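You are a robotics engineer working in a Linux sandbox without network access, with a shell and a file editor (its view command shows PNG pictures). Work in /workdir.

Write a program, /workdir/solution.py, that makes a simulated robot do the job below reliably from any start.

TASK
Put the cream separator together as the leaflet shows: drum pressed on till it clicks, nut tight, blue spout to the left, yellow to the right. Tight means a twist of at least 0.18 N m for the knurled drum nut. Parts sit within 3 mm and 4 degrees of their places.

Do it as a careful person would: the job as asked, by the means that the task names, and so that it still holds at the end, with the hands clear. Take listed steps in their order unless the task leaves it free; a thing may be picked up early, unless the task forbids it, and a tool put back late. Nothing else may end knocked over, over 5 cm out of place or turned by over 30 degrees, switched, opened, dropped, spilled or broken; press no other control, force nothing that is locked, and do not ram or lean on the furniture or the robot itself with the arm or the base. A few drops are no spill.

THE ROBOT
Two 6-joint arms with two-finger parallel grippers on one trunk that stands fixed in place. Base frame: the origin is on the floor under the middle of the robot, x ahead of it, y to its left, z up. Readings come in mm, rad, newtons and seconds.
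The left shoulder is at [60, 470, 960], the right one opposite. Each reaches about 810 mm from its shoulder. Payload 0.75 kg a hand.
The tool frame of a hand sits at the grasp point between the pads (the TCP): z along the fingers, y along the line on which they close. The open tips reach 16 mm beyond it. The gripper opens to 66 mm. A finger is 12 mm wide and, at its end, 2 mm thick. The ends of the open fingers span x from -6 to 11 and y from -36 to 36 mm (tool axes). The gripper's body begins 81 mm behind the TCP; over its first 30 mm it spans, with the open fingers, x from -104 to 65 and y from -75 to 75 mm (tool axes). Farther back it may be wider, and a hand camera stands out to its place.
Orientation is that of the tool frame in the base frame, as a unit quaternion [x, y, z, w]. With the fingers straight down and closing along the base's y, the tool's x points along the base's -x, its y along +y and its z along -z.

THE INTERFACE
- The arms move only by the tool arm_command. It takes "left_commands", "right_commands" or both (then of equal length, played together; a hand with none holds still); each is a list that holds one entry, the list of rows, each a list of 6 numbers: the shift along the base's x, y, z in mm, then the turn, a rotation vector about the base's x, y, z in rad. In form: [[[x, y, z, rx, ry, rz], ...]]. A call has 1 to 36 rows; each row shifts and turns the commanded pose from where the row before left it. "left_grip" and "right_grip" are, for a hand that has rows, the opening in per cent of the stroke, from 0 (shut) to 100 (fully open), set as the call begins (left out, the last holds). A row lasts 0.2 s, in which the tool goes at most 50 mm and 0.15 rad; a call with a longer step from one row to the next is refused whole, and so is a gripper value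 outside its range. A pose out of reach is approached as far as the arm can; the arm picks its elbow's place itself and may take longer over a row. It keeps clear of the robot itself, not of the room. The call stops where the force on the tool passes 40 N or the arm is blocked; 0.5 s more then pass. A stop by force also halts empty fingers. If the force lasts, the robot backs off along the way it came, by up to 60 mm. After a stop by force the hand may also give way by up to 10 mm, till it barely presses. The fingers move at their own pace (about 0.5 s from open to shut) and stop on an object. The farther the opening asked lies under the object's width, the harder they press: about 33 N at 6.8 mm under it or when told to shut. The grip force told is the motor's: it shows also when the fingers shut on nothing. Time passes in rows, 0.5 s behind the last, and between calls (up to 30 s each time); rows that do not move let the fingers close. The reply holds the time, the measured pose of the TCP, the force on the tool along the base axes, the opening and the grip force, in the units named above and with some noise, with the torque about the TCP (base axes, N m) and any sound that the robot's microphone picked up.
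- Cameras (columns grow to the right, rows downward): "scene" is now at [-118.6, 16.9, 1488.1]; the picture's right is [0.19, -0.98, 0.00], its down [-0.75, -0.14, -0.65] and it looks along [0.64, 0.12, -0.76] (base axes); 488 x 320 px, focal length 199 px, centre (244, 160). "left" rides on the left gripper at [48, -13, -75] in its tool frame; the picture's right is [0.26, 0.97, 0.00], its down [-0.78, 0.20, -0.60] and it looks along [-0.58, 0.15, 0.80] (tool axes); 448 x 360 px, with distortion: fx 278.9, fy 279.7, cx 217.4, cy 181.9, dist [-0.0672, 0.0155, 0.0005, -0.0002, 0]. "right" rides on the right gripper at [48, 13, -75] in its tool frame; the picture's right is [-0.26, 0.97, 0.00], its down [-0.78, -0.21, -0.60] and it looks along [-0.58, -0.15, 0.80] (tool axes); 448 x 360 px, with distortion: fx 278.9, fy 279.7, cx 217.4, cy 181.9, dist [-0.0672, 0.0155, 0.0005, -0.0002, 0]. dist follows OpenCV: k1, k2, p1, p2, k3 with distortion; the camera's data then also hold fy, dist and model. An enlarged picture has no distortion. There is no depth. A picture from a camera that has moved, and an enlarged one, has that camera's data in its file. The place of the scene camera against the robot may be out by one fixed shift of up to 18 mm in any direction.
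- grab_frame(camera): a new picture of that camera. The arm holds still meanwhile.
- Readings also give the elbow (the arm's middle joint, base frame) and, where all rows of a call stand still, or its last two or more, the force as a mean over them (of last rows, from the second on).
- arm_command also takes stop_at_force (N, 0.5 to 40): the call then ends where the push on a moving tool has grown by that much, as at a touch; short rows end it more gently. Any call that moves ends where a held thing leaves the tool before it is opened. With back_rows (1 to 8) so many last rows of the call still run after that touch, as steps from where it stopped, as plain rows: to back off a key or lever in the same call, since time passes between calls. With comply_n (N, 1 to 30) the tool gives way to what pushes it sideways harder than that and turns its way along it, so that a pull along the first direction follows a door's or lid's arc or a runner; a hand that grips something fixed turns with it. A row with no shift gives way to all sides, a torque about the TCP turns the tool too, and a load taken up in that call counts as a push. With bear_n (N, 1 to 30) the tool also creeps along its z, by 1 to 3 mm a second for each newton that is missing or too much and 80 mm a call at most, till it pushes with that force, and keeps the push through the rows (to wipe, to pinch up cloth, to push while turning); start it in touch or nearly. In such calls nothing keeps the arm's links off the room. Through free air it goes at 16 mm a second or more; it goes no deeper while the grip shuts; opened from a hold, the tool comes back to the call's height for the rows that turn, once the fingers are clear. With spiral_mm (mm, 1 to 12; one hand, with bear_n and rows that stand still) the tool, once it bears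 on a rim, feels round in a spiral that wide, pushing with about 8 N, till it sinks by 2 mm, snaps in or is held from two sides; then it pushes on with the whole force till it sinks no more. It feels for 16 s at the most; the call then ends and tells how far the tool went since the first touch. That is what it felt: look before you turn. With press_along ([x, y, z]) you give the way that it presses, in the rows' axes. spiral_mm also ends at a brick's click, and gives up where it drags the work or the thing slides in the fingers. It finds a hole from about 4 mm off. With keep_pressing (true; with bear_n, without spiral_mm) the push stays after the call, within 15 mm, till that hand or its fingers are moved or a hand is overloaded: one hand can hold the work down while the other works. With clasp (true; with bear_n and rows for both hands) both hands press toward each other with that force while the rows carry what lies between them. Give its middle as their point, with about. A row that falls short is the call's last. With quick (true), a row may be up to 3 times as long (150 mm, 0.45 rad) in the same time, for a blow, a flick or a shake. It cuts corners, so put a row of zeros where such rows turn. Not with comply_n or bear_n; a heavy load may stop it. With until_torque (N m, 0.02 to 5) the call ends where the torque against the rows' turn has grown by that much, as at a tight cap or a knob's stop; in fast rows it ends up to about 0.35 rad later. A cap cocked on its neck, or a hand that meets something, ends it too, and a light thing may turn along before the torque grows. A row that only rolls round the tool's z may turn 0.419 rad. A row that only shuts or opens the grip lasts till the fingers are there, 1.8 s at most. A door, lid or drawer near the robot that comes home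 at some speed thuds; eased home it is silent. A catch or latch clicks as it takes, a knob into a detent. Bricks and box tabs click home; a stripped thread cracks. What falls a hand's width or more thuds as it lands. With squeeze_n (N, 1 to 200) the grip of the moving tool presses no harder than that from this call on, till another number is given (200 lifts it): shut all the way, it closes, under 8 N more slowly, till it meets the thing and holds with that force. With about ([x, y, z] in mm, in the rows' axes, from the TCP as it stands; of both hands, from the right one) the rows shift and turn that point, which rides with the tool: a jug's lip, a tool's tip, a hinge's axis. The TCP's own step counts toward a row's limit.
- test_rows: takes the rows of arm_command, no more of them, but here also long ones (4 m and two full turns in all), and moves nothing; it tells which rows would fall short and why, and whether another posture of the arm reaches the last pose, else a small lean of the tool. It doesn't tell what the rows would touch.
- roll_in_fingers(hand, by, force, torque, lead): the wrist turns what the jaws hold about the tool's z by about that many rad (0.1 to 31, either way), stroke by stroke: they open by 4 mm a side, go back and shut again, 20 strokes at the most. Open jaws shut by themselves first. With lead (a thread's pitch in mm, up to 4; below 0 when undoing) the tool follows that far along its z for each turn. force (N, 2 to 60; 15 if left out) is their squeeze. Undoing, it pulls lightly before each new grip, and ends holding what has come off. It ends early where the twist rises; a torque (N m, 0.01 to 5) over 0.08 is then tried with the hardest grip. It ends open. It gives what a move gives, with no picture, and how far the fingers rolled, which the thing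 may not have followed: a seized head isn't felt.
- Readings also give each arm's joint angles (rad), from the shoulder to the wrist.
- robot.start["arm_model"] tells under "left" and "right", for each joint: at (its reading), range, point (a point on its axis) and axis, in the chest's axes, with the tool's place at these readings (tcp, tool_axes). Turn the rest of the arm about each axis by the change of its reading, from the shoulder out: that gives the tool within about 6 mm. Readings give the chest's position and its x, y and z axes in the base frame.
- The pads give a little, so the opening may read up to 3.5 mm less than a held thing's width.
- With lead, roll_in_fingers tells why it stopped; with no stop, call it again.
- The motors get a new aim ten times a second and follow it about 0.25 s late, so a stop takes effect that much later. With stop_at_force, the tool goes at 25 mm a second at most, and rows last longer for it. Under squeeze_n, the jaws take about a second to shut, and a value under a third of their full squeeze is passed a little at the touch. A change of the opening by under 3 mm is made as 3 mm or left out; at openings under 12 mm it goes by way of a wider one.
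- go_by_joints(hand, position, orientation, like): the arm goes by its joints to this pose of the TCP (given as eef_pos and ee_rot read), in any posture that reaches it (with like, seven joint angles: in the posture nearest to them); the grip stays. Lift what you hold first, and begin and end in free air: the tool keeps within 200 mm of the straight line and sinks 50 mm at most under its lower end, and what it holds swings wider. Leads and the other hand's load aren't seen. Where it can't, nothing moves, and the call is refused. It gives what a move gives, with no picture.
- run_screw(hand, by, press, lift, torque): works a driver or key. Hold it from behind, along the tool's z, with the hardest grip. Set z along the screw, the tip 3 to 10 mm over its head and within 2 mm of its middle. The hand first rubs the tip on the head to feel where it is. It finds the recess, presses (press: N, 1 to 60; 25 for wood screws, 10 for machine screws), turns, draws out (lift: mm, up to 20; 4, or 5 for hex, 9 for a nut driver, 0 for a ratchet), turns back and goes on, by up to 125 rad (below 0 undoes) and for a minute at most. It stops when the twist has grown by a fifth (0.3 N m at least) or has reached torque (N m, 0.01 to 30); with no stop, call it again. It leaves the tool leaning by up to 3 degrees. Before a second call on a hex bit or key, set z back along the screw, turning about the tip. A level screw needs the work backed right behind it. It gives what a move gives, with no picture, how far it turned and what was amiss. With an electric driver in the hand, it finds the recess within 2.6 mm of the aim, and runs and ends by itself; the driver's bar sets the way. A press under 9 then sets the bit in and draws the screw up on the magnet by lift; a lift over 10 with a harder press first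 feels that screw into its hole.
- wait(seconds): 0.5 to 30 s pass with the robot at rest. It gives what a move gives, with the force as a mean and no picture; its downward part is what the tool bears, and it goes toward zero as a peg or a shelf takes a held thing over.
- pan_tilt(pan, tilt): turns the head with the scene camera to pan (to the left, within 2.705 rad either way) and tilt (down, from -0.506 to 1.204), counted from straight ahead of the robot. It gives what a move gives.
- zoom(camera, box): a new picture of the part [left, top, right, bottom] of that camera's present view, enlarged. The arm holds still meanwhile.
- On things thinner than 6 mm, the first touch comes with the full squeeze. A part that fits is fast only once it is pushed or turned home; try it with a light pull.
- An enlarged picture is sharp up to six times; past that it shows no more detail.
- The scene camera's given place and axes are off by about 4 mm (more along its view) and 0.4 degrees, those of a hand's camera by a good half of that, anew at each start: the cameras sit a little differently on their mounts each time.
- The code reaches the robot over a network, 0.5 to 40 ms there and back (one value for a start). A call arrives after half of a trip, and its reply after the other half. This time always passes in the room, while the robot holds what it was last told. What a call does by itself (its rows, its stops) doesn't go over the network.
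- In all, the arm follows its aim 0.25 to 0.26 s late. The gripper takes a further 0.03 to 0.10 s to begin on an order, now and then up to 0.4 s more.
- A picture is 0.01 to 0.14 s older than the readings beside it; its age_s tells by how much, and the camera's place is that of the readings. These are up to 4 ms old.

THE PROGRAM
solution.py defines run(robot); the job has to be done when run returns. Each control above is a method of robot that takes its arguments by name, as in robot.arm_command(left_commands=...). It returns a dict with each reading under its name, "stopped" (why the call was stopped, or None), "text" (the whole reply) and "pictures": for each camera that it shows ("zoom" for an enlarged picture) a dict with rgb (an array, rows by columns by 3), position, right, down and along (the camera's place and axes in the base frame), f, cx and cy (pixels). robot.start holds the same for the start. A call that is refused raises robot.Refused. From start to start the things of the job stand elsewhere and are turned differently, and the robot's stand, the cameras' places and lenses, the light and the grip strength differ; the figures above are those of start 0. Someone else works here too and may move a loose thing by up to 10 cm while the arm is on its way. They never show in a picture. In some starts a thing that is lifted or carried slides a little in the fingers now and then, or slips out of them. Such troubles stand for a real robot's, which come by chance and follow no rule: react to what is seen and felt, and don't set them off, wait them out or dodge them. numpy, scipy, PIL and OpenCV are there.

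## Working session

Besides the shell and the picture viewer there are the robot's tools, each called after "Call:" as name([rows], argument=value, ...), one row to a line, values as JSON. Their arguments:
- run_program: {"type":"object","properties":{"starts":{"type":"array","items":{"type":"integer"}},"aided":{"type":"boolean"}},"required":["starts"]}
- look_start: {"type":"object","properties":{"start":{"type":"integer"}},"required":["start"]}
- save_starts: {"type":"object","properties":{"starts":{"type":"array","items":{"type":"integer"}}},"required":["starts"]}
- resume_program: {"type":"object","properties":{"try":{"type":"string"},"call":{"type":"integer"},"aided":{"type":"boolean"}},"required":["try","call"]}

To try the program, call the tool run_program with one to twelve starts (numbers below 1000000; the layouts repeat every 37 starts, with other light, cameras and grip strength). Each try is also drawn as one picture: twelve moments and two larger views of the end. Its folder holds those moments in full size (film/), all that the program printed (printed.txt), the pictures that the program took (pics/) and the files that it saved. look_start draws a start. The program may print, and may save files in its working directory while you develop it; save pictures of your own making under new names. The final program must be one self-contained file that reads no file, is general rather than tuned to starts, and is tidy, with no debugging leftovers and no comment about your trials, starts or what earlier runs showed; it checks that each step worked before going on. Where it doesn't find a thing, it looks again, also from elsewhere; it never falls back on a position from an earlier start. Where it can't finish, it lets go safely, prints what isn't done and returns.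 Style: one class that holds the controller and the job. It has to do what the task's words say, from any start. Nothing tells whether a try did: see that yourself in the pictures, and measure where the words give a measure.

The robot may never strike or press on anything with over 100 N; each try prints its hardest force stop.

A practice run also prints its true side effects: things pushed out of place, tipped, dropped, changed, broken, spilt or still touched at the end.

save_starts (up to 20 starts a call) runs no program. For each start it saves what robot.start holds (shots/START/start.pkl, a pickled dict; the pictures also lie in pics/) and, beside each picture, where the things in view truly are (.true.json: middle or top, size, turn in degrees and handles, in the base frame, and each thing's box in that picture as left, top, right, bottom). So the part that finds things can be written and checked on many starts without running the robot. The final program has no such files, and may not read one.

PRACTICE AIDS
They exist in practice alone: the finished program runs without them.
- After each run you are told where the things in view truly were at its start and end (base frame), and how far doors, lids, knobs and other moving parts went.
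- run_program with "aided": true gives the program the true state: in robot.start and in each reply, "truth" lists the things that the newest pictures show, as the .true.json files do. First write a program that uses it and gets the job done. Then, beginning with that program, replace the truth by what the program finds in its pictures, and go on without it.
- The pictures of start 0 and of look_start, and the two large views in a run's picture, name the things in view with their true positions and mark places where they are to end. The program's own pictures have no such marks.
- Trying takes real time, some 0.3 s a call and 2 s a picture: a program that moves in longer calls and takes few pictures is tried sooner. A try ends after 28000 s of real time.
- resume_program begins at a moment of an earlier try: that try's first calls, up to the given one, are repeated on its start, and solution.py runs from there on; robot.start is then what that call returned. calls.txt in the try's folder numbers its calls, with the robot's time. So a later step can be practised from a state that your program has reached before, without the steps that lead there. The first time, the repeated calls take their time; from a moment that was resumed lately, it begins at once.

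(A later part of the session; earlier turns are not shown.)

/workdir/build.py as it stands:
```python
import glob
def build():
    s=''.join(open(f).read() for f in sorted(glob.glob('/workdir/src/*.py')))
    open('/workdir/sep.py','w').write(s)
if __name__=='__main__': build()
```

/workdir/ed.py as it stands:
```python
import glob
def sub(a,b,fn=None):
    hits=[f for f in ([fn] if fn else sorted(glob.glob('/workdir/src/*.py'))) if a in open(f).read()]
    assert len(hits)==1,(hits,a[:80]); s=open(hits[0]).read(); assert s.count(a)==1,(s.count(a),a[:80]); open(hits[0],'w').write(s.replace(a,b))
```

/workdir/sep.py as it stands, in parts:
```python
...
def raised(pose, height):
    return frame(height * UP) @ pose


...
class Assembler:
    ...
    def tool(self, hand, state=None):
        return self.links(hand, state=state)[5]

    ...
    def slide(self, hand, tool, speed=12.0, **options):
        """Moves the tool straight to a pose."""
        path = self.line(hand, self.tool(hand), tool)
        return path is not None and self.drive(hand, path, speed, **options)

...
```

```bash
cd /workdir && cat src/d_consts.py src/e_state.py src/h_motion.py
```

```text
# ---------------------------------------------------------------- the job

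# The parts in the leaflet's order, each with the height of its foot over the motor's when it is on.
SEATS = {"drum": 106.5, "cone": 122.0, "cover": 118.0, "nut": 162.0, "blue spout": 112.0, "yellow spout": 138.0,
         "chamber": 164.0, "float": 180.0, "bowl": 200.0, "stopper": 208.5}
GUIDES = {"cone": "drum", "cover": "drum", "nut": "drum", "yellow spout": "blue spout", "chamber": "yellow spout",
          "float": "chamber", "bowl": "chamber", "stopper": "bowl"}     # what centres a part, if not the motor
HEADINGS = {"blue spout": PI, "yellow spout": 0.0, "stopper": PI / 2}
# How far over its seat a part first meets a close fit.
GATES = {"drum": 18, "cone": 24, "cover": 16, "nut": 3, "blue spout": 14, "yellow spout": 7, "chamber": 7,
         "float": 4, "bowl": 6, "stopper": 18}
# Where round parts are held: distance of the place from the axis, its width, the opening for it,
# the height of the fingers' lowest point and of the place's top, and what speaks against it.
HOLDS = {"drum": [(0, 13.8, 34, 37, 55.7, 0)], "cone": [(0, 21.6, 40, 22.5, 34, 0)],
         "cover": [(0, 34.6, 53, 30.5, 43, 0)], "nut": [(0, 28.8, 46, 2.5, 11, 0)],
         "blue spout": [(58.5, 3, 22, 15, 32, 0)],
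         "yellow spout": [(0, 50.2, 65, 13, 22.2, 0), (58.5, 3, 24, 15, 32, 0.5)],
         "chamber": [(58.6, 3, 26, 22, 42.3, 0)],
         "float": [(0, 43.2, 57, 9, 16, 0), (0, 8, 22, 20.2, 23.1, 6)], "bowl": [(90, 3.8, 30, 57, 83.5, 0)]}
TIGHT_FITS = {"drum": 2.5, "stopper": 15.0}     # parts that have to be pressed home, from how far over their seats
DROPS = {"float": 4.0}                  # how far over its seat a part is let go, to fall into it
THREAD, PITCH = 10.7, 1.75              # how far the nut is screwed down, in all and with each turn
TIGHT = 0.21                            # N m
LIGHT_GRIP, FIRM_GRIP = 8, 200          # limits for the squeeze, N
HOLD_DOWN = 22.0                        # N
RIM_PLACE = (-42, 0, 118.1)             # midway between where the open fingers lie on the motor's rim
LABEL_WIDTH = 1.05                      # the angle that the label spans on the motor
SQUEEZES = {"cone": 4}                  # N, for parts that give in a hard grip
BY_SIZE = ("bowl", "yellow spout", "blue spout", "chamber", "drum", "cover", "cone", "float", "nut", "stopper")
WIDE = ("blue spout", "yellow spout", "chamber", "bowl")
LYING = [about(0, 1.63), about(0, 1.41) @ about(2, PI / 2)]      # the stopper, its handle flat or on end
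TIPPED = {"drum": [1.96], "cone": [1.99], "cover": [1.88], "nut": [PI / 2], "float": [PI / 2]}
DIRECT = 11.0                           # the cost up to which a part goes to its seat in one move
FIT = (2.2, 2.0, 2.8, 2.5)              # what a seated part may be off: mm sideways and upward, lean and turn
TURNS = about(2, np.radians(np.arange(0, 360, 10)))
PARKED = {hand: np.array([0.25 * side, -0.55, 1.95, 0, 1.6, 0]) for hand, side in SIDE.items()}
MAP_CORNER, MAP_CELL, MAP_SHAPE = np.array([0.0, -900.0]), 2.0, (520, 900)

SCENE_ERROR = (12, 12, 12, 0.008, 0.008, 0.008)
ARM_ERRORS = {"joints": (0.025, 0.025, 0.025, 0.06, 0.06, 0.06), "base": (15, 15, 12, 0.01, 0.01, 0.01),
              "mount": (2.5, 2.5, 2.5, 0.004, 0.004, 0.004), "slack": (0.6, 0.6, 0.6, 0.003, 0.003, 0.003)}
# Log colours against the board's: brightness, red over blue, green over both.
COLOURS = {"motor": (0.32, -0.42, -0.05), "drum": (-0.24, -0.46, -0.06), "cone": (-0.48, -0.55, 0.31),
           "cover": (-0.2, -0.4, -0.06), "nut": (-0.22, 0.41, 0.13), "blue spout": (-0.33, -1.11, -0.07),
           "yellow spout": (-0.24, 0.41, 0.24), "chamber": (0.23, -0.41, -0.04), "float": (0.44, -0.5, -0.07),
           "bowl": (-0.12, -0.55, -0.07), "stopper": (-0.7, -0.6, -0.07), "leaflet": (0.2, -0.5, -0.06)}
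MATCHED, WELL_MATCHED = 0.4, 0.55       # share of an outline that lies on edges
# How far a part may have shifted and turned unseen: at rest, and in the hand (tool axes).
RESTING = (0.5, 0.5, 0.2, 0.004, 0.004, 0.004)
NUDGED = (6.0, 6.0, 2.0, 0.03, 0.03, 0.08)
RELEASED = (1.0, 1.0, 2.0, 0.02, 0.02, 0.0)
GRIPPED = (2.0, 0.4, 2.0, 0.015, 0.04, 0.015)
HELD = (0.3, 0.1, 0.3, 0.003, 0.01, 0.003)
SLIPPED = (4.0, 0.5, 4.0, 0.04, 0.15, 0.04)
SCREWED = (0.1, 0.1, 0.6, 0.003, 0.003, 0.0)
CREPT = (0.3, 0.3, 0.0, 0.0, 0.0, 0.0)  # the motor, on the board


class Stuck(Exception):
    """The job can't go on."""


def round_grips(name):
    for radius, width, opening, floor, top, cost in HOLDS[name]:
        for tilt in np.radians(np.arange(0, 70 if radius else 115, 7.5)):
            pad = moved(tool_pointing(0, tilt), PAD)
            reach = pad[pad[:, 2] < pad[:, 2].min() + top - floor, 0]
            middle = (reach.min() + reach.max()) / 2 if radius else reach.mean()
            for side in {radius, -radius}:
                tools = TURNS @ frame((-middle, side, floor - pad[:, 2].min())) @ tool_pointing(0, tilt)
                yield Record(tools=tools, ready=tools, width=width, opening=opening, wall=radius, slewed=False,
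                             cost=cost + 1.5 * tilt ** 2)


def stopper_grips():
    """Across the handle, along it, or by the stem. From a slewed hand the stopper turns into the grip."""
    places = [((0, 0, 96), 12, 36 + 0.4 * abs(slew), 0, slew, abs(slew) / 5) for slew in range(-48, 49, 8)]
    places += [((-14, 0, 96), 12, 26 + 0.2 * abs(slew), 0, slew, 3 + abs(slew) / 5) for slew in range(-48, 49, 6)]
    places += [((0, 0, 96), 44, 64, 90 + turn, 0, 0.5 + abs(turn) / 6) for turn in (0, -14, 14, -25, 25)]
    places += [((0, 0, height), 9, 26, turn, 0, 3) for height in (70, 52, 34) for turn in range(0, 180, 15)]
    for (place, width, opening, turn, slew, cost), depth in itertools.product(places, (8, 3.5)):
        for tilt in np.radians(np.arange(0, 100, 5) if place[2] > 90 else np.arange(45, 136, 7.5)):
            tools, ready = (about(2, np.radians([turn, turn + 180])) @ frame(place) @ tool_pointing(heading, tilt)
                            @ frame((-3.5, 0, depth - 16)) for heading in (0, np.radians(slew)))
            yield Record(tools=tools, ready=ready, width=width, opening=opening, wall=0, slewed=slew != 0,
                         cost=cost + 0.5 * tilt ** 2 + (depth < 8))


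@functools.lru_cache(maxsize=None)
def grips_of(name):
    """The kinds of grip on a part: tool poses in its axes at several turns, ready to shut and when shut."""
    return [kind for kind in (stopper_grips() if name == "stopper" else round_grips(name))
            if kind.wall or not touches("left", kind.tools[0], kind.width + 6, DENSE[name])]


def map_cells(points):
    cells = ((points[:, :2] - MAP_CORNER) / MAP_CELL).astype(int).clip(0, np.subtract(MAP_SHAPE, 1))
    return cells[:, 0], cells[:, 1]


class Assembler:
    """The controller and the job."""

    def __init__(self, robot):
        self.robot = robot
        self.random = np.random.default_rng(0)
        keys = ["scene", *itertools.product(SIDE, ARM_ERRORS), *SHAPES]
        self.slot = {key: slice(6 * i, 6 * i + 6) for i, key in enumerate(keys)}
        self.state = np.zeros(6 * len(keys))
        self.cov = np.diag(np.r_[SCENE_ERROR, np.tile(np.ravel(list(ARM_ERRORS.values())), 2),
                                 np.zeros(6 * len(SHAPES))] ** 2)
        self.anchor = {}        # part -> (frame that its error counts in, its pose in that frame)
        self.held = {}          # part -> hand
        self.seated = []        # parts that ride with the motor
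        self.facing = 0.0       # how far the separator's left and right are turned from the robot's
        self.handled = set()    # parts that may have fallen over
        self.move = None        # the move during which a hand grips something
        self.clicks = 0
        self.read(robot.start)
        self.looked_from = dict(self.q)
        self.plain = {}         # camera -> (a plain picture, the camera's place on what carries it)
        for hand in SIDE:
            pic = picture(hand, robot.start["pictures"][hand])
            self.plain[hand] = pic, inv(self.reading[hand]) @ pic.given
        self.aim = {hand: self.command_for(hand, self.q[hand]) for hand in SIDE}
        self.trim = {hand: np.zeros(6) for hand in SIDE}
        self.opening = {hand: self.now[hand + "_gripper_width"] for hand in SIDE}

    # ------------------------------------------------------------ what is believed

    def read(self, reply):
        self.now = reply
        self.clicks += any(sound in str(reply.get("heard")) for sound in ("snap", "click"))
        self.reading = {hand: frame(reply[hand + "_eef_pos"],
                                    Rotation.from_quat(reply[hand + "_ee_rot"]).as_rotvec()) for hand in SIDE}
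        self.q = {hand: joint_angles(inv(frame(SHOULDERS[hand])) @ self.reading[hand]) for hand in SIDE}

    def error(self, key, state=None):
        return (self.state if state is None else state)[self.slot[key]]

    def links(self, hand, q=None, state=None):
        """The true poses of an arm's links at the given joint readings."""
        base = frame(SHOULDERS[hand]) @ twist(self.error((hand, "base"), state))
        links = [base @ link for link in link_frames(
            (self.q[hand] if q is None else q) + self.error((hand, "joints"), state))]
        return links[:5] + [links[5] @ twist(self.error((hand, "slack"), state))]

    def tool(self, hand, state=None):
        return self.links(hand, state=state)[5]

    def solve(self, hand, tools):
        """The joint readings at which the tool truly has the given poses."""
        base = frame(SHOULDERS[hand]) @ twist(self.error((hand, "base")))
        q = joint_angles(inv(base) @ tools @ inv(twist(self.error((hand, "slack")))))
        q[..., 2] = np.where(q[..., 2] < ELBOW_BEND + 0.1, 0, q[..., 2])
        return q - self.error((hand, "joints"))

    def camera(self, pic, state=None):
        if pic.camera == "scene":
            return pic.given @ twist(self.error("scene", state))
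        return (self.tool(pic.camera, state) @ inv(self.reading[pic.camera]) @ pic.given
                @ twist(self.error((pic.camera, "mount"), state)))

    def pose(self, name, state=None):
        pivot, rest = self.anchor[name]
        carrier = (self.tool(self.held[name], state) if name in self.held
                   else self.pose("motor", state) if name in self.seated else np.eye(4))
        return carrier @ pivot @ twist(self.error(name, state)) @ rest

    def assume(self, name, pose, spread, hand=None):
        """Begins a new belief about a part: resting, or riding with a hand (spread in tool axes)."""
        self.forget(name)
        if hand:
            self.held[name] = hand
            self.anchor[name] = np.eye(4), inv(self.tool(hand)) @ pose
        else:
            pivot = frame(moved(pose, SHAPES[name][0].centre))
            self.anchor[name] = pivot, inv(pivot) @ pose
        self.cov[self.slot[name], self.slot[name]] = np.diag(np.square(spread))

    def count_as_seated(self, name):
        self.assume(name, inv(self.pose("motor")) @ self.pose(name), RESTING)
        self.seated.append(name)

    def forget(self, name):
        self.seated = [other for other in self.seated if other != name]
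        self.held.pop(name, None)
        self.anchor.pop(name, None)
        self.state[self.slot[name]] = self.cov[self.slot[name]] = self.cov[:, self.slot[name]] = 0

    def arm_bodies(self, hand, q=None, width=None):
        """The bodies of an arm with their poses, the two fingers first."""
        links = self.links(hand, q)
        half = (self.now[hand + "_gripper_width"] if width is None else width) / 2
        fingers = [(FINGER, links[5] @ np.diag([1, side, 1, 1]) @ frame((0, half, 0))) for side in (1, -1)]
        return (fingers + [(body, links[5]) for body in PALM + [CAMERA_CASE[hand]]]
                + [(ARM_LINK, links[1]), (ARM_LINK, links[2])])

    def obstacles(self, pic, state=None):
        """Everything that may hide something from a picture's camera."""
        found = [entry for name in self.anchor if name != "board"
                 for entry in as_obstacles(SHAPES[name], self.pose(name, state))]
        for hand in SIDE:
            shift = np.eye(4) if state is None else self.tool(hand, state) @ inv(self.tool(hand))
            bodies = self.arm_bodies(hand)[:2 if hand == pic.camera else None]
            found += [(body, inv(shift @ pose), 2.5 if body is FINGER else 5.0) for body, pose in bodies]
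        return found

    # ------------------------------------------------------------ moving

    def command_for(self, hand, q, sense=0.0, push=0.0):
        """The pose to command so that the soft joints, moving in a sense, rest at q and push down."""
        links = link_frames(q)
        weight, effort = weight_torques(links), joint_torques(links, links[5][:3, 3], -push * UP)
        play = JOINT_PLAY + (0, 0.001 * abs(weight[1]), 0, 0, 0, 0)
        sense = np.clip(sense + effort / 0.1, -1, 1)
        return frame(SHOULDERS[hand]) @ link_frames(q + JOINT_GIVE * (effort - weight) + play * sense)[5]

    def send(self, hand, poses, **options):
        """Plays commanded poses as rows; tells whether they all ran."""
        rows = []
        for pose in poses:
            step = np.r_[(pose - self.aim[hand])[:3, 3], untwist(pose @ inv(self.aim[hand]))[3:]]
            count = int(max(norm(step[:3]) / 48, norm(step[3:]) / 0.145)) + 1
            rows += [(step / count).tolist()] * count
            self.aim[hand] = pose
        for first in range(0, len(rows), 36):
            self.read(self.robot.arm_command(**{hand + "_commands": [rows[first:first + 36]]}, **options))
            if self.now["stopped"] or "out of reach" in self.now["text"]:
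                for halted in SIDE if self.now["stopped"] else [hand]:
                    self.aim[halted], self.trim[halted] = self.command_for(halted, self.q[halted]), np.zeros(6)
                return False
        return True

    def drive(self, hand, path, speed=30.0, push=0.0, learn=True, **options):
        """Follows joint angles from where the arm is, at so many mm a row, easing in and out."""
        fine = [self.q[hand]]
        for q in path:
            fine += list(np.linspace(fine[-1], q, int(abs(q - fine[-1]).max() / 0.05) + 2)[1:])
        tools = [link_frames(q)[5] for q in fine]
        steps = np.array([untwist(inv(a) @ b) for a, b in zip(tools, tools[1:])])
        way = np.r_[0, np.cumsum(np.maximum(norm(steps[:, :3], axis=1) / speed, norm(steps[:, 3:], axis=1) / 0.11))]
        count = int(way[-1]) + (3 if way[-1] > 1.5 else 2)
        pace = np.minimum(np.minimum(np.arange(count), np.arange(count)[::-1]) + 1, 3)
        marks = np.cumsum(pace) / pace.sum() * way[-1]
        poses, last, sense = [], fine[0], np.zeros(6)
        for q in np.stack([np.interp(marks, way, column) for column in np.transpose(fine)], 1):
            sense = np.clip(sense + (q - last) / (0.001, 0.001, 0.002, 0.003, 0.003, 0.004), -1, 1)
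            poses.append(self.command_for(hand, q + self.trim[hand], sense, push))
            last = q
        done = self.send(hand, poses, **options)
        if done and learn:
            self.trim[hand] += 0.3 * np.clip(fine[-1] - self.q[hand], -0.012, 0.012)
        return done

    def grip(self, hand, opening, **options):
        self.opening[hand] = opening
        self.send(hand, [self.aim[hand]] * 3, **{hand + "_grip": min(100 * opening / STROKE, 100)}, **options)
        return self.now[hand + "_gripper_width"]

    def line(self, hand, start, end):
        """Joint angles along a straight move of the tool, or None if it leaves the joints' ranges."""
        step = untwist(inv(start) @ end)
        shares = np.linspace(0, 1, int(norm(step[:3]) / 8 + norm(step[3:]) / 0.1) + 2)[1:]
        path = self.solve(hand, np.array([start @ twist(share * step) for share in shares]))
        return list(path) if within_range(path, 0.08).all() else None

    def slide(self, hand, tool, speed=12.0, **options):
        """Moves the tool straight to a pose."""
        path = self.line(hand, self.tool(hand), tool)
        return path is not None and self.drive(hand, path, speed, **options)

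    def settle(self, hand, tool, sideways=0.8, upright=2.0):
        """Corrects until the tool is at a pose, within so many mm; tells whether it got near."""
        def miss():
            now = self.tool(hand)
            return norm(np.r_[(now - tool)[:3, 3] / (sideways, sideways, upright), untwist(inv(tool) @ now)[3:] / 0.02])

        for tolerance in (1, 1, 1, 1.2, 1.4, 1.7):
            if miss() < tolerance or not self.slide(hand, tool):
                break
        return miss() < 3

    # ------------------------------------------------------------ keeping clear

    def terrain(self, hand=None, without=None, extra=()):
        """Height maps of all that stands in a hand's way, with a narrow and a wide margin."""
        spots = MAP_CORNER + MAP_CELL * (np.indices(MAP_SHAPE).transpose(1, 2, 0) + 0.5)
        heights = np.where(spots[..., 0] < TRUNK_FRONT, TRUNK_TOP, self.ground(spots)).astype(np.float32)
        clouds = [moved(self.pose(name), SKINS[name]) for name in self.anchor
                  if name not in (without, "board") and self.held.get(name, "") != hand]
        if hand:
            clouds += [moved(pose, body.skin) + shift for body, pose in self.arm_bodies(OTHER[hand])
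                       for shift in ((8, 8, 8), (8, -8, 8), (-8, 8, 8), (-8, -8, 8))]
        points = np.vstack(clouds + list(extra))
        np.maximum.at(heights, map_cells(points), points[:, 2].astype(np.float32))
        return Record(narrow=cv2.dilate(heights, np.ones((3, 3))) + 1.0,
                      wide=cv2.dilate(heights, cv2.getStructuringElement(cv2.MORPH_ELLIPSE, (15, 15))) + 12.0)

    def hand_points(self, hand, width):
        """Points on a hand in tool axes, with the part that it holds."""
        finger = FINGER.skin + (0, width / 2, 0)
        palm = [body.skin + 3 * unit(body.skin - body.centre) for body in PALM + [CAMERA_CASE[hand]]]
        return np.vstack([finger, finger * (1, -1, 1)] + palm)

    def clearance(self, hand, q, points, heights):
        """How far the given points of the tool and the forearm stay above a height map."""
        links = self.links(hand, q)
        points = np.vstack([moved(links[5], points), moved(links[2], ARM_LINK.skin)])
        return (points[:, 2] - heights[map_cells(points)]).min()

    def route(self, hand, goal, opening):
        """A clear path to the joint angles: straight, or by way of raised ends."""
        terrain = self.terrain(hand)
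        points = np.vstack([self.hand_points(hand, opening)] + [
            moved(inv(self.tool(hand)) @ self.pose(name), SPARSE[name]) for name in self.held
            if self.held[name] == hand])

        def exits(q):
            tool = self.links(hand, q)[5]
            homeward = unit(np.r_[SHOULDERS[hand][:2] - tool[:2, 3], 0])
            floor = min(0, self.clearance(hand, q, points, terrain.narrow)) - 0.5
            for rise, back in ((0, 0), (25, 0), (50, 0), (50, 40), (90, 0), (90, 50), (90, 110), (140, 0),
                               (140, 70), (140, 150), (200, 0), (200, 100), (200, 200), (270, 120), (30, 100)):
                path = self.line(hand, tool, frame(rise * UP + back * homeward) @ tool)
                if (path is not None and self.clearance(hand, path[-1], points, terrain.wide) > 0
                        and all(self.clearance(hand, p, points, terrain.narrow) > floor for p in path)):
                    yield rise + back, path

        def free(a, b):
            return all(self.clearance(hand, q, points, terrain.wide) > 0
                       for q in np.linspace(a, b, int((abs(b - a) @ (60, 50, 35, 20, 20, 12))) + 2))

        pairs = sorted(itertools.product(exits(self.q[hand]), exits(goal)), key=lambda pair: pair[0][0] + pair[1][0])
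        for detour in ([], [PARKED[hand] * (0, 1, 1, 1, 1, 1) + (goal[0], 0, 0, 0, 0, 0)], [PARKED[hand]]):
            for (_, out), (_, back) in pairs:
                stops = [out[-1], *detour, back[-1]]
                if all(free(a, b) for a, b in zip(stops, stops[1:])):
                    return out + detour + back[::-1] + [goal]
        return None

    def travel(self, hand, goal, opening=None):
        """Takes a hand to the joint angles through free air; an empty one changes its opening there."""
        width = self.now[hand + "_gripper_width"]
        path = self.route(hand, goal, width if opening is None else opening)
        if path is None:
            return False
        if opening is not None and abs(opening - width) > 2:
            self.grip(hand, opening)
        return self.drive(hand, path)

    def park(self, hand):
        return abs(self.q[hand] - PARKED[hand]).max() < 0.1 or self.travel(hand, PARKED[hand])
```

```bash
cd /workdir && cat src/i_plan.py src/j_look.py; cat dev.py
```

```text
    # ------------------------------------------------------------ planning

    def seat(self, name):
        """A part's place, halfway between the motor's axis and that of the part which takes it."""
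        guide = GUIDES[name] if GUIDES.get(name) in self.seated else "motor"
        middle = (self.pose("motor") + self.pose(guide))[:2, 3] / 2
        return frame((*middle, self.pose("motor")[2, 3] + SEATS[name]), (0, 0, HEADINGS.get(name, 0) + self.facing))

    def rest(self, name):
        """Where a part comes to rest when it is set on: the nut stays at the top of its thread."""
        return raised(self.seat(name), THREAD * (name == "nut"))

    def goals(self, name):
        """The poses in which a part may be set on the separator, with what speaks against each."""
        seat = raised(self.rest(name), DROPS.get(name, 0))
        if name == "stopper":
            return [(seat @ turn, 0 if i % 18 == 0 else 12) for i, turn in enumerate(TURNS)]
        return [(seat, 0)]

    def stages(self, name, terrain):
        """Poses on free parts of the board where a part can be put down to be taken anew."""
        attitudes = TURNS[:1] if name in ROUND else TURNS[::3]
        if name == "stopper":
            attitudes = [*TURNS[:18:2], *(attitudes @ LYING[0])]
        elif lean(self.pose(name)) > 0.8:
            attitudes = [*attitudes, *(TURNS[::3] @ frame(turn=untwist(self.pose(name))[3:]))]
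        board, found = self.pose("board")[:3, 3], []
        for x, y in itertools.product(np.arange(-140, 70, 25), np.arange(-330, 331, 30)):
            for attitude in attitudes:
                shift = board + (x, y, -moved(attitude, DENSE[name])[:, 2].min())
                points = moved(attitude, SPARSE[name][:400]) + shift
                foot = points[points[:, 2] < board[2] + 3]
                if ((abs(foot - board)[:, :2] < BOARD_HALF + (15 if name in WIDE else -8)).all()
                        and terrain.wide[map_cells(points)].max() < board[2] + 13):
                    found.append(frame(shift) @ attitude)
        found.sort(key=lambda pose: pose[0, 3] + 0.4 * abs(pose[1, 3]))
        return [(found[i], 4.0) for i in self.random.permutation(min(len(found), 800))[:150]]

    @staticmethod
    def hover_height(name, pose, terrain):
        """How far a part has to rise from a pose to be free of what is under it or reaches through it."""
        points = moved(pose, np.vstack([SPARSE[name], SHAPES[name][0].centre]))
        return max(terrain.narrow[map_cells(points)].max() - points[:, 2].min(), 5) + 9

    def way_in(self, hand, tool, kind, terrain, part):
        """The pose from which the open hand can come straight to a grip on a part's points, if there is one."""
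        points = self.hand_points(hand, kind.opening)
        there = moved(tool, points)
        if (there[:, 2] < terrain.narrow[map_cells(there)]).any() or touches(hand, tool, kind.opening, part):
            return None
        for upward in (0, 0.6, 3):
            away = unit(upward * UP - tool[:3, 2])
            path = self.line(hand, tool, frame(45 * away) @ tool)
            if (path is not None and within_range(path[-1])
                    and all(self.clearance(hand, q, points, terrain.narrow) > 0 for q in path)
                    and not any(touches(hand, frame(way * away) @ tool, kind.opening, part) for way in range(9, 46, 9))):
                return frame(45 * away) @ tool
        return None

    def terminal(self, name, pose, cost, terrain, picking=False):
        """A pose of a part at one end of a move, with what speaks against each hand, kind of grip and turn there."""
        kinds = grips_of(name)
        tools = pose @ np.array([kind.ready if picking else kind.tools for kind in kinds])
        rises = (0, self.hover_height(name, pose, terrain))
        costs = np.array([sum(strain(self.solve(hand, raised(tools, rise))) for rise in rises) for hand in SIDE])
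        costs += np.array([[np.inf if kind.slewed and pose[2, 2] < 0.9 else kind.cost] for kind in kinds])
        return Record(pose=pose, tools=tools, terrain=terrain, tried=set(),
                      costs=np.where(tools[..., 2, 2] > -0.05, np.inf, costs / 2 + cost))

    def plan(self, name, limit, before=(), after=(), whim=0.0):
        """A part's next move: straight to the separator if that costs under a limit, else the cheapest way.

        Points that are to be kept clear of may be given for the time before it is taken, and after.
        A whim adds chance to the costs, so that a move which failed isn't tried in the same way again.
        """
        def pooled(ends):
            costs = np.min([end.costs for end in ends], 0)
            return costs.min(-1, keepdims=True) if name in ROUND else costs

        def leg(origin, ends):
            """The cheapest way from one end to any of some others: at both, the end and (hand, kind, turn)."""
            total = pooled([origin]) + pooled(ends)
            hand, kind, turn = np.unravel_index(total.argmin(), total.shape)
            turns = slice(None) if name in ROUND else turn
            return [(end, (hand, kind, end.costs[hand, kind].argmin() if name in ROUND else turn))
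                    for end in (origin, min(ends, key=lambda end: end.costs[hand, kind, turns].min()))]

        def clear(end, grip):
            if grip not in end.tried:
                end.tried.add(grip)
                if self.way_in(hands[grip[0]], end.tools[grip[1:]], kinds[grip[1]], end.terrain,
                               moved(end.pose, DENSE[name])) is None:
                    end.costs[grip] = np.inf
            return end.costs[grip] < np.inf

        hands, kinds, later = list(SIDE), grips_of(name), self.terrain(without=name, extra=after)
        start = self.terminal(name, self.pose(name), 0, self.terrain(without=name, extra=before), True)
        start.costs += whim * self.random.random(start.costs.shape[:2] + (1,))
        goals, stages = [self.terminal(name, *goal, later) for goal in self.goals(name)], None
        for _ in range(4000):
            here, onward = pooled([start]), pooled(goals)
            cost, via = (here + onward).min() if limit else np.inf, None
            if cost > limit and stages is None:
                stages = [self.terminal(name, *stage, later) for stage in self.stages(name, later)]
            for stage in stages or []:
                there = pooled([stage])
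                total = (here + there).min() + (there + onward).min()
                if total < cost:
                    cost, via = total, stage
            if cost == np.inf:
                return None
            steps = leg(start, goals) if via is None else leg(start, [via]) + leg(via, goals)
            if all(clear(*step) for step in steps):
                (_, (hand, kind, turn)), (end, (_, _, end_turn)) = steps[:2]
                hold = kinds[kind].tools[turn]
                return Record(name=name, hand=hands[hand], kind=kinds[kind], start=start.pose, hold=hold,
                              tool=kinds[kind].ready[turn], final=via is None, cost=cost,
                              goal=end.tools[kind, end_turn] @ inv(hold))
        return None

    # ------------------------------------------------------------ looking

    def snap(self, camera, box=None):
        if box is None:
            return self.robot.grab_frame(camera=camera)["pictures"][camera]
        return self.robot.zoom(camera=camera, box=[int(edge) for edge in box])["pictures"]["zoom"]

    def lens(self, camera):
        """A camera's plain picture from before, moved to where the camera is now."""
        pic, mount = self.plain[camera]
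        return Record(**{**vars(pic), "given": self.reading.get(camera, np.eye(4)) @ mount})

    def focus(self, camera, points):
        """A picture that is enlarged as far as the given points allow."""
        lens = self.lens(camera)
        pixels = project(lens, moved(inv(self.camera(lens)), points))
        low, high = pixels.min(0), pixels.max(0)
        share = max(((high - low + 24) / lens.size).max(), 1 / 6 if camera == "scene" else 1 / 3)
        if share > 0.8:
            return picture(camera, self.snap(camera))
        half = np.round(lens.size * share / 2)
        middle = np.clip(np.round((low + high) / 2), half, lens.size - half)
        return picture(camera, self.snap(camera, [*(middle - half), *(middle + half)]))

    def overview(self):
        """The whole work place from the head, put together from six enlarged pictures."""
        width, height = self.lens("scene").size // 4
        tiles = [[self.snap("scene", (left, top, left + width, top + height))
                  for left in width // 2 + width * np.arange(3)] for top in (height - 10, 2 * height - 10)]
        return picture("scene", {**tiles[0][0], "rgb": np.vstack([np.hstack([tile["rgb"] for tile in row])
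                                                                  for row in tiles])})

    def loosen(self, key, spread):
        self.cov[self.slot[key], self.slot[key]] += np.diag(np.square(spread))

    def loosen_turn(self, name, point, spread):
        """Allows for a part having turned about the upright through one of its points."""
        pose = twist(self.error(name)) @ self.anchor[name][1]
        way = spread * np.r_[np.cross(moved(pose, point), pose[:3, 2]), pose[:3, 2]]
        self.cov[self.slot[name], self.slot[name]] += np.outer(way, way)

    def age(self):
        """Lets go of what was known about an arm's error in a posture that it has left."""
        for hand in SIDE:
            change, slot = norm(self.q[hand] - self.looked_from[hand]), self.slot[hand, "slack"]
            kept = np.exp(-change / 0.4)
            self.state[slot] *= kept
            self.cov[slot] *= kept
            self.cov[:, slot] *= kept
            self.loosen((hand, "slack"), np.array(ARM_ERRORS["slack"]) * np.sqrt(1.02 - kept ** 2))
            self.loosen((hand, "joints"), np.full(6, 0.001 * np.sqrt(change)))
            self.looked_from[hand] = self.q[hand]

    def match(self, pics, name):
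        """Fits all known things to the pictures; gives how well each body of one of them matches, if in view."""
        self.age()
        views, qualities = self.fit(pics, [key for key in self.anchor if key != "leaflet"]), []
        for body in SHAPES[name]:
            shares = [view.quality for view in views if view.body is body for _ in view.points]
            if len(shares) > 15:
                qualities.append(np.mean(shares))
        return qualities or [0.0]

    def look(self, name, cameras, spread, wider=None, around=None):
        """Measures a part that may have shifted by a spread, or at worst by a wider one."""
        points = moved(self.pose(name), SPARSE[name])
        points = points if around is None else np.vstack([points, around])
        pics = [self.focus(camera, points) for camera in cameras]
        self.loosen(name, spread)
        before = self.state, self.cov.copy()
        qualities = self.match(pics, name)
        if min(qualities) < WELL_MATCHED and wider is not None:
            first, (pivot, rest) = (self.state, self.cov, self.anchor[name]), self.anchor[name]
            if name.endswith("spout") and qualities[-1] < MATCHED < qualities[0]:
                self.anchor[name] = pivot, rest @ self.spout_turn(pics, name, self.pose(name))
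            self.state, self.cov = before
            self.loosen(name, wider)
            self.loosen_turn(name, np.zeros(3), 0.0 if name in ROUND else 0.1)
            second = self.match(pics, name)
            if np.mean(second) > max(np.mean(qualities) + 0.05, MATCHED):
                return True
            self.state, self.cov, self.anchor[name] = first
        return qualities[0] > MATCHED

    def viewpoints(self, hand, target, distances, elevations):
        """Clear postures in which a hand's camera looks at a point, with their bearings and elevations."""
        heading = bearing(hand, frame(target))
        place, axis = map(np.array, CAMERA_MOUNT[hand])
        terrain, points, found = self.terrain(hand), self.hand_points(hand, STROKE)[::5], []
        for swing, elevation, distance in itertools.product(np.radians(np.arange(-60, 61, 15)), elevations, distances):
            tool = tool_pointing(heading + swing, PI / 2 - elevation - np.arctan2(-axis[0], axis[2]))
            tool[:3, 3] = target - moved(tool, place + distance * unit(axis))
            q = self.solve(hand, tool)
            if strain(q) < 3 and self.clearance(hand, q, points, terrain.wide) > 15:
                found.append(Record(q=q, eye=moved(tool, place), distance=distance, swing=swing, elevation=elevation))
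        return found

    def watch(self, hand, name):
        """Brings a hand to where its camera sees a part from the side, across the head's view."""
        points = moved(self.pose(name), SPARSE[name][:150])
        target, head = points.mean(0), self.camera(self.lens("scene"))[:3, 3]
        obstacles = [entry for entry in self.obstacles(self.lens(hand)) if entry[0] is not FINGER]
        foot = points[points[:, 2] < points[:, 2].min() + 20]

        def merit(view):
            seen = unhidden(foot + 3 * unit(view.eye - foot), view.eye, obstacles).mean()
            across = norm(np.cross(unit(view.eye - target), unit(head - target)))
            return 4 * min(seen, 0.4) + 2 * across - view.distance / 300 - 0.3 * strain(view.q)

        views = self.viewpoints(hand, target, (260, 320, 400), np.radians((15, 25, 35, 45)))
        return any(self.travel(hand, view.q, STROKE) for view in sorted(views, key=merit, reverse=True)[:3])

    # ------------------------------------------------------------ taking stock

    def find_motor(self, pic):
        """Finds the motor, by which all other places are then reckoned."""
        prior = self.state.copy(), self.cov.copy()
        if not self.find("motor", [pic], [TURNS[:1]], np.array([380.0, -300]), np.array([720.0, 300])):
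            return False
        motor, (self.state, self.cov) = frame((*self.pose("motor")[:2, 3], TABLE + BOARD_THICKNESS)), prior
        self.assume("motor", motor, np.zeros(6))
        self.assume("board", motor @ frame((-50, 0, 0)), (2, 2, 0, 0, 0, 0))
        self.assume("holder", motor @ frame((40, 145, 0)), (2, 2, 0, 0, 0, 0))
        self.match([pic], "motor")
        return True

    def find_loose(self, name, pics):
        """Searches the whole work place for a part in the ways that it can stand or lie."""
        middle = self.pose("board")[:2, 3]
        if name == "leaflet":
            return self.find(name, pics, [about(2, np.radians(np.arange(-24, 25, 3))) @ about(1, 0.53)],
                             middle + (220, -500), middle + (440, 200))
        ways = [TURNS[:1]]
        if name == "stopper":
            ways = [TURNS[:18:2]] + [TURNS[::2] @ lying for lying in LYING]
        elif name in self.handled:
            ways += [TURNS[::2] @ about(0, tilt) for tilt in TIPPED.get(name, [])]
        return self.find(name, pics, ways, middle - (215, 530), middle + (310, 530))

    def search_for(self, name, overview):
        """Looks for a part with the hands' cameras, from one place after another."""
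        middle = self.pose("board")[:3, 3]
        for spot, hand in itertools.product(((170, 0, 0), (0, 250, 0), (0, -250, 0), (-100, 0, 0)), SIDE):
            views = self.viewpoints(hand, middle + spot, (380, 460), np.radians((35, 45, 55)))
            view = min(views, key=lambda view: strain(view.q) - 2 * view.elevation, default=None)
            if view and self.travel(hand, view.q, STROKE):
                pic = picture(hand, self.snap(hand))
                self.match([pic], "motor")
                found = self.find_loose(name, [pic, overview])
                self.park(hand)
                if found:
                    return True
        return False

    def astray(self, overview):
        """The loose things whose places are unknown, or which the picture doesn't show there."""
        self.age()
        views = self.fit([overview], [name for name in self.anchor if name != "leaflet"])
        return [name for name in ("motor", *BY_SIZE) if name not in self.seated and (
            name not in self.anchor or any(view.quality < 0.3 and len(view.points) > 20 for view in views
                                           if view.body is SHAPES[name][0]))]

    def take_stock(self):
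        """Looks over the work place and finds anew whatever has been moved."""
        if not self.astray(self.overview()):
            return
        for hand in SIDE:
            self.park(hand)
        overview = self.overview()
        lost = self.astray(overview)
        if "motor" in lost:
            lost.remove("motor")
            self.loosen("motor", (50, 50, 0, 0, 0, 0))
            self.match([overview], "motor")
        for name in lost:
            self.forget(name)
        for name in [name for name in lost if not self.find_loose(name, [overview])]:
            self.search_for(name, overview)

    def calibrate(self, hand):
        """Learns an arm's errors from pictures of the things taken in different postures."""
        views = self.viewpoints(hand, self.pose("motor")[:3, 3] + 80 * UP, (340, 400), np.radians((30, 40, 50)))
        for swing, elevation in ((0, 0.87), (0.6, 0.52), (-0.6, 0.52)):
            view = min(views, default=None,
                       key=lambda view: norm((view.swing - swing, view.elevation - elevation)) + view.distance / 1e3)
            if view and self.travel(hand, view.q + (0, 0, 0, 0, 0, 0.7 * swing), STROKE):
                self.match([picture(hand, self.snap(hand))], "motor")
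        self.park(hand)

    def survey(self):
        """Finds the motor and the things around it, and learns the arms' errors."""
        for hand in SIDE:
            self.drive(hand, [PARKED[hand]])
        for pan, tilt in ((0.0, 0.87), (0.12, 0.8), (-0.12, 0.8)):
            self.read(self.robot.pan_tilt(pan=pan, tilt=tilt))
            pic = picture("scene", self.snap("scene"))
            self.plain["scene"] = pic, pic.given
            overview = self.overview()
            if self.find_motor(overview):
                break
        else:
            raise Stuck("the motor was not found")
        for name in ("leaflet", *BY_SIZE):
            self.find_loose(name, [overview])
        for hand in SIDE:
            self.calibrate(hand)

    def motor_heading(self):
        """How far the motor is turned from facing the robot, by the side edges of its dark label."""
        angles, heights = np.meshgrid(np.radians(np.arange(-55, 55.1, 0.25)), np.arange(36, 67, 2.0))
        radii = np.interp(heights, *SHAPES["motor"][0].profile[2:6, ::-1].T)
        points = moved(self.pose("motor"), np.stack([-radii * np.cos(angles), -radii * np.sin(angles), heights], -1))
        pic = self.focus("scene", points[[0, -1]].reshape(-1, 3))
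        pixels = project(pic, moved(inv(self.camera(pic)), points)).astype(np.float32)
        slope = np.gradient(np.median(cv2.remap(pic.tones[..., 0], pixels, None, cv2.INTER_LINEAR), 0))
        first, last = angles[0, slope.argmin()], angles[0, slope.argmax()]
        return (first + last) / 2 if abs(last - first - LABEL_WIDTH) < 0.06 else 0.0

"""dev wrapper: logging, overlays, checkpoints"""
import sys,os,time,pickle,traceback; sys.path.insert(0,'/workdir')
import numpy as np,cv2
from PIL import Image
import sep
from sep import *
np.set_printoptions(precision=2,suppress=True,linewidth=220)
NAMES={'separator motor':'motor','separator drum':'drum','dividing cone':'cone','drum cover':'cover','knurled drum nut':'nut','skim milk spout':'blue spout','cream spout':'yellow spout','float chamber':'chamber','milk float':'float','separator bowl':'bowl','milk stopper':'stopper','dairy board':'board'}
LOG=open('log.txt','w') if os.path.basename(os.getcwd())!='workdir' else sys.stdout
def log(*a): print(*a,file=LOG,flush=True)
class Spy:
    def __init__(s,robot,n=0): s.r=robot; s.n=n; s.start=robot.start; s.Refused=robot.Refused; s.truth={}; s.rec=[]; s.note(robot.start)
    def note(s,r):
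        for t in r.get('truth') or []:
            if t['name'] in NAMES: s.truth[NAMES[t['name']]]=t
    def __getattr__(s,k):
        f=getattr(s.r,k)
        def g(**kw):
            s.n+=1; t=time.time(); r=f(**kw); s.note(r); r['real']=time.time()-t
            s.rec.append((s.n,k,kw,{a:b for a,b in r.items() if a not in('pictures','truth','arm_model')}))
            extra=[l for l in r['text'].split('\n') if not l.startswith(('t:','left_','right_','chest','head')) and 'joints allow' not in l] if k not in('zoom','grab_frame') else []
            if r.get('stopped') or extra: log(f'   !{s.n} {k}',r.get('stopped'),' | '.join(extra)[:300])
            return r
        return g
def ov(a,pic,views):
    im=pic.rgb.copy(); sc=1 if im.shape[1]>600 else 2
    im=cv2.resize(im,None,fx=sc,fy=sc,interpolation=cv2.INTER_CUBIC)
    for v in views:
        if v.pic is pic:
            for p in (a.traced(v,a.state)[0]+.5)*sc-.5: cv2.circle(im,tuple(np.round(p*16).astype(int)),14,(0,255,0) if v.quality>MATCHED else (255,0,0),-1,cv2.LINE_AA,4)
    return im
def fmt(u): return '[%.1f %.1f %.1f|%.1f %.1f %.1f]'%(*u[:3],*np.degrees(u[3:]))
class Dev(Assembler):
    quiet=0; shots=0
    def rel(s,n):
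        P=s.pose(n); M=s.pose('motor'); a=P[:3,2]
        return '(%.1f %.1f %.1f tilt %.1f %.1f%s)'%(*(P-M)[:3,3],np.degrees(np.arcsin(a[0])),np.degrees(np.arcsin(a[1])),'' if n in ROUND else ' yaw %.1f'%np.degrees(np.arctan2(P[1,0],P[0,0])))
    def err(s,n):
        T=s.robot.truth
        if n not in T or 'motor' not in T: return ''
        L=SKINS[n]; c=moved(s.pose(n),(L.max(0)+L.min(0))/2); o=np.array([*T['motor']['centre'][:2],758])-s.pose('motor')[:3,3]
        return 'err%s tt%s'%((c+o-T[n]['centre']).round(1),T[n]['tilt'])
    def match(s,pics,name):
        pre=pickle.dumps(s.pack()); s._v=[]; q=super().match(pics,name); n=s.robot.n; tag=f'{n:04d}'
        while os.path.exists(f'ov/{tag}.pkl'): tag+='b'
        os.makedirs('ov',exist_ok=True); pickle.dump((pre,[{**{k:getattr(p,k) for k in('camera','given','rgb','bend','focal','centre')}} for p in pics],name),open(f'ov/{tag}.pkl','wb'))
        for p in pics: Image.fromarray(ov(s,p,s._v)).save(f'ov/{tag}_{p.camera}.jpg',quality=88)
        log(f' {tag} match {name} q'+'/'.join('%.2f'%x for x in q),' '.join(p.camera[0].upper()+':'+','.join(f'{v.name[:3]}{v.quality*100:.0f}'+(f'/{len(v.points)}' if v.name==name else '') for v in s._v if v.pic is p and (v.name==name or v.quality<.5)) for p in pics),s.rel(name) if name in s.anchor else '',s.err(name) if name in s.anchor else '')
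        return q
    def fit(s,pics,names):
        s._v=super().fit(pics,names); return s._v
    def find(s,name,*a,**k):
        t=time.time(); e=super().find(name,*a,**k); log(f' {s.robot.n} find {name} {e:.1f} {time.time()-t:.0f}s',s.rel(name) if e and 'motor' in s.anchor else '',s.err(name) if e and 'motor' in s.anchor else ''); return e
    def drive(s,hand,path,*a,**k):
        r=super().drive(hand,path,*a,**k); want=s.links(hand,path[-1])[5]; T=s.tool(hand)
        log(f'  {s.robot.n} drive {hand[0]} {len(path)}{"" if r else " FAILED"} miss',fmt(np.r_[(T-want)[:3,3],untwist(T@inv(want))[3:]]),'F',np.round(s.now[hand+'_contact_force']).astype(int),'w%.1f'%s.now[hand+'_gripper_width'],k or ''); return r
    def grip(s,hand,opening,**k):
        w=super().grip(hand,opening,**k); log(f'  {s.robot.n} grip {hand[0]} {opening:.0f} -> {w} f{s.now[hand+"_grasp_force"]}'); return w
    def route(s,*a,**k):
        t=time.time(); r=super().route(*a,**k)
        if r is None or time.time()-t>2: log('  route',a[0],r is not None,'%.1fs'%(time.time()-t))
        return r
    def plan(s,name,*a,**k):
        t=time.time(); m=super().plan(name,*a,**k)
        if m is None: log('PLAN',name,None)
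        else:
            T=s.pose(name)@m.tool if name in s.anchor else m.tool; G=m.goal@m.hold; f=lambda T:np.degrees(np.arccos(-T[2,2]))
            log(f'PLAN {name} {m.hand} w{m.kind.width:.0f} tilt {f(T):.0f}->{f(G):.0f} final {m.final} cost {m.cost:.1f} {time.time()-t:.1f}s')
        return m
    def transfer(s,m):
        s.checkpoint(m.name[:3]+str(s.robot.n)); r=super().transfer(m); log('TRANSFER',m.name,r,s.misfit(m.name,s.rest(m.name)) if m.name in s.anchor and m.final else ''); tr(s,m.name); return r
    def motor_heading(s):
        r=super().motor_heading(); log('HEADING %.1f'%np.degrees(r)); tr(s,'nut'); return r
    def turn_nut(s,st,*a):
        r=super().turn_nut(st,*a); T=s.robot.truth
        o=OTHER[st.hand]; log('STROKE',a,r,'h%.1f'%(s.pose('nut')-s.pose('motor'))[2,3],*([f"rel {(T['nut']['yaw']-T['motor']['yaw'])%360:.0f} z{T['nut']['centre'][2]:.0f} motor {T['motor']['centre'][:2]} {T['motor']['yaw']:.0f}"] if 'nut' in T and 'motor' in T else []),'helper',np.round(s.now[o+'_contact_force']).astype(int),(s.tool(o)-s.pose('motor'))[:3,3].round(1)); return r
    def tighten(s): s.checkpoint('tighten'); return super().tighten()
    def astray(s,p):
        r=super().astray(p)
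        if r: log(f' {s.robot.n} ASTRAY',r,[(v.name[:3],round(v.quality,2),len(v.points)) for v in s._v if v.name in r]); os.makedirs('ov',exist_ok=True); Image.fromarray(ov(s,p,s._v)).save(f'ov/{s.robot.n:04d}_astray.jpg',quality=85)
        return r
    def pack(s): return {k:v for k,v in vars(s).items() if k not in('robot','_v','plain')}
    def checkpoint(s,tag):
        s.read(s.robot.wait(seconds=0.5)); log(f'CHECKPOINT {tag} call {s.robot.n}')
        pickle.dump((s.pack(),s.plain,s.robot.n,s.robot.truth),open(f'ck_{tag}.pkl','wb'))
def _wrap(k):
    def f(s,*a,**kw):
        r=getattr(Assembler,k)(s,*a,**kw)
        if not r or k in('press',): log(f' {s.robot.n} {k.upper()}',r)
        return r
    setattr(Dev,k,f)
for k in('hold_down','approach','take','lift','finish','bring','align','lower','press','insert','put_back','search_for','watch','travel','settle'): _wrap(k)
def start(robot,cls=Dev,resume=None):
    if resume is None: return cls(Spy(robot))
    d,plain,n,truth=pickle.load(open(resume,'rb')); a=cls.__new__(cls); vars(a).update(d); a.plain=plain; a.robot=Spy(robot,n); a.robot.truth={**truth,**a.robot.truth}; a.read(robot.start); return a
def guarded(a,f):
    t=time.time()
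    try: f(a)
    except Exception: log(traceback.format_exc()); print('CRASH',traceback.format_exc()[-400:])
    pickle.dump(a.robot.rec,open('rec.pkl','wb')); R=a.robot.rec; T=[e[3]['t'] for e in R if 't' in e[3]] or [0]; log('END calls',a.robot.n,'real %.0fs sim %.0fs cpu %.0fs'%(time.time()-t,T[-1]-T[0],time.process_time()),{k:(sum(e[1]==k for e in R),round(sum(e[3]['real'] for e in R if e[1]==k))) for k in {e[1] for e in R}})
def tr(a,n):
    T=a.robot.truth
    if n not in T or 'motor' not in T: return
    M=np.array([*T['motor']['centre'][:2],758]); t=T[n]; L=SKINS[n]
    P=frame(t['centre'],(0,0,np.radians(t['yaw'])))@frame(-(L.max(0)+L.min(0))/2)
    log('TRUE',n,(P[:3,3]-M).round(1),'yaw',t['yaw'],'tilt',t['tilt'],'foot',np.array(t['foot_top_z'])-758,'motor',T['motor']['centre'],T['motor']['yaw'])
```

```bash
cd /workdir && PYTHONPATH=. python - <<'E'
from ed import sub
sub('''        for attempt in range(3):
            if attempt:
                self.slide(move.hand, raised(self.tool(move.hand), 8))''','''        self.clicks = 0
        for attempt in range(3):
            if attempt:
                self.slide(move.hand, raised(self.tool(move.hand), 8))''')
E
python build.py && cat solution.py
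```

```text
import sys; sys.path.insert(0,'/workdir')
from dev import *
def job(a):
    a.put_on('stopper'); a.inspect(); a.park('left'); a.park('right'); a.overview(); [tr(a,n) for n in SEATS]
def run(robot): guarded(start(robot,Dev,'/workdir/runs/032_start39/ck_sto750.pkl'),job)
```

Call:
resume_program(try="032_start39", call=751, aided=true)

```text
start 39: the program ran to its end; ended at 1041 s after 76 calls; force stops 0; side effects: none; picture: runs/034_start39/film.png
truly, at the start (base frame, mm): dividing cone middle [304.0, -49.0, 775.0], turned 101.0 degrees; drum cover middle [340.0, -185.0, 780.0], turned -123.0 degrees; skim milk spout middle [555.0, -265.0, 774.0], turned 0.0 degrees; cream spout middle [358.0, -332.0, 774.0], turned -67.0 degrees; float chamber middle [355.0, 171.0, 779.0], turned 45.0 degrees; milk float middle [365.0, 304.0, 769.0], turned -177.0 degrees; separator bowl middle [601.0, 286.0, 800.0], turned -44.0 degrees; milk stopper middle [628.0, -70.0, 810.0], turned -53.0 degrees; separator drum middle [350.0, 25.0, 792.0], turned -90.0 degrees; knurled drum nut middle [425.0, -150.0, 764.0], turned 119.0 degrees; separator motor middle [515.0, -25.0, 820.0], turned -90.0 degrees; dairy board middle [465.0, -25.0, 764.0], turned -90.0 degrees
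truly, at the end (base frame, mm): skim milk spout middle [513.0, 15.0, 886.0], turned 180.0 degrees; cream spout middle [515.0, -58.0, 912.0], turned 0.0 degrees; float chamber middle [515.0, -25.0, 943.0], turned 15.0 degrees; separator bowl middle [516.0, -25.0, 1000.0], turned -23.0 degrees; milk stopper middle [516.0, -24.0, 1018.0], turned -89.0 degrees; scrap tray middle [435.0, 645.0, 764.0], turned -90.0 degrees; brass thumb nut middle [340.0, 780.0, 758.0], turned -90.0 degrees
```

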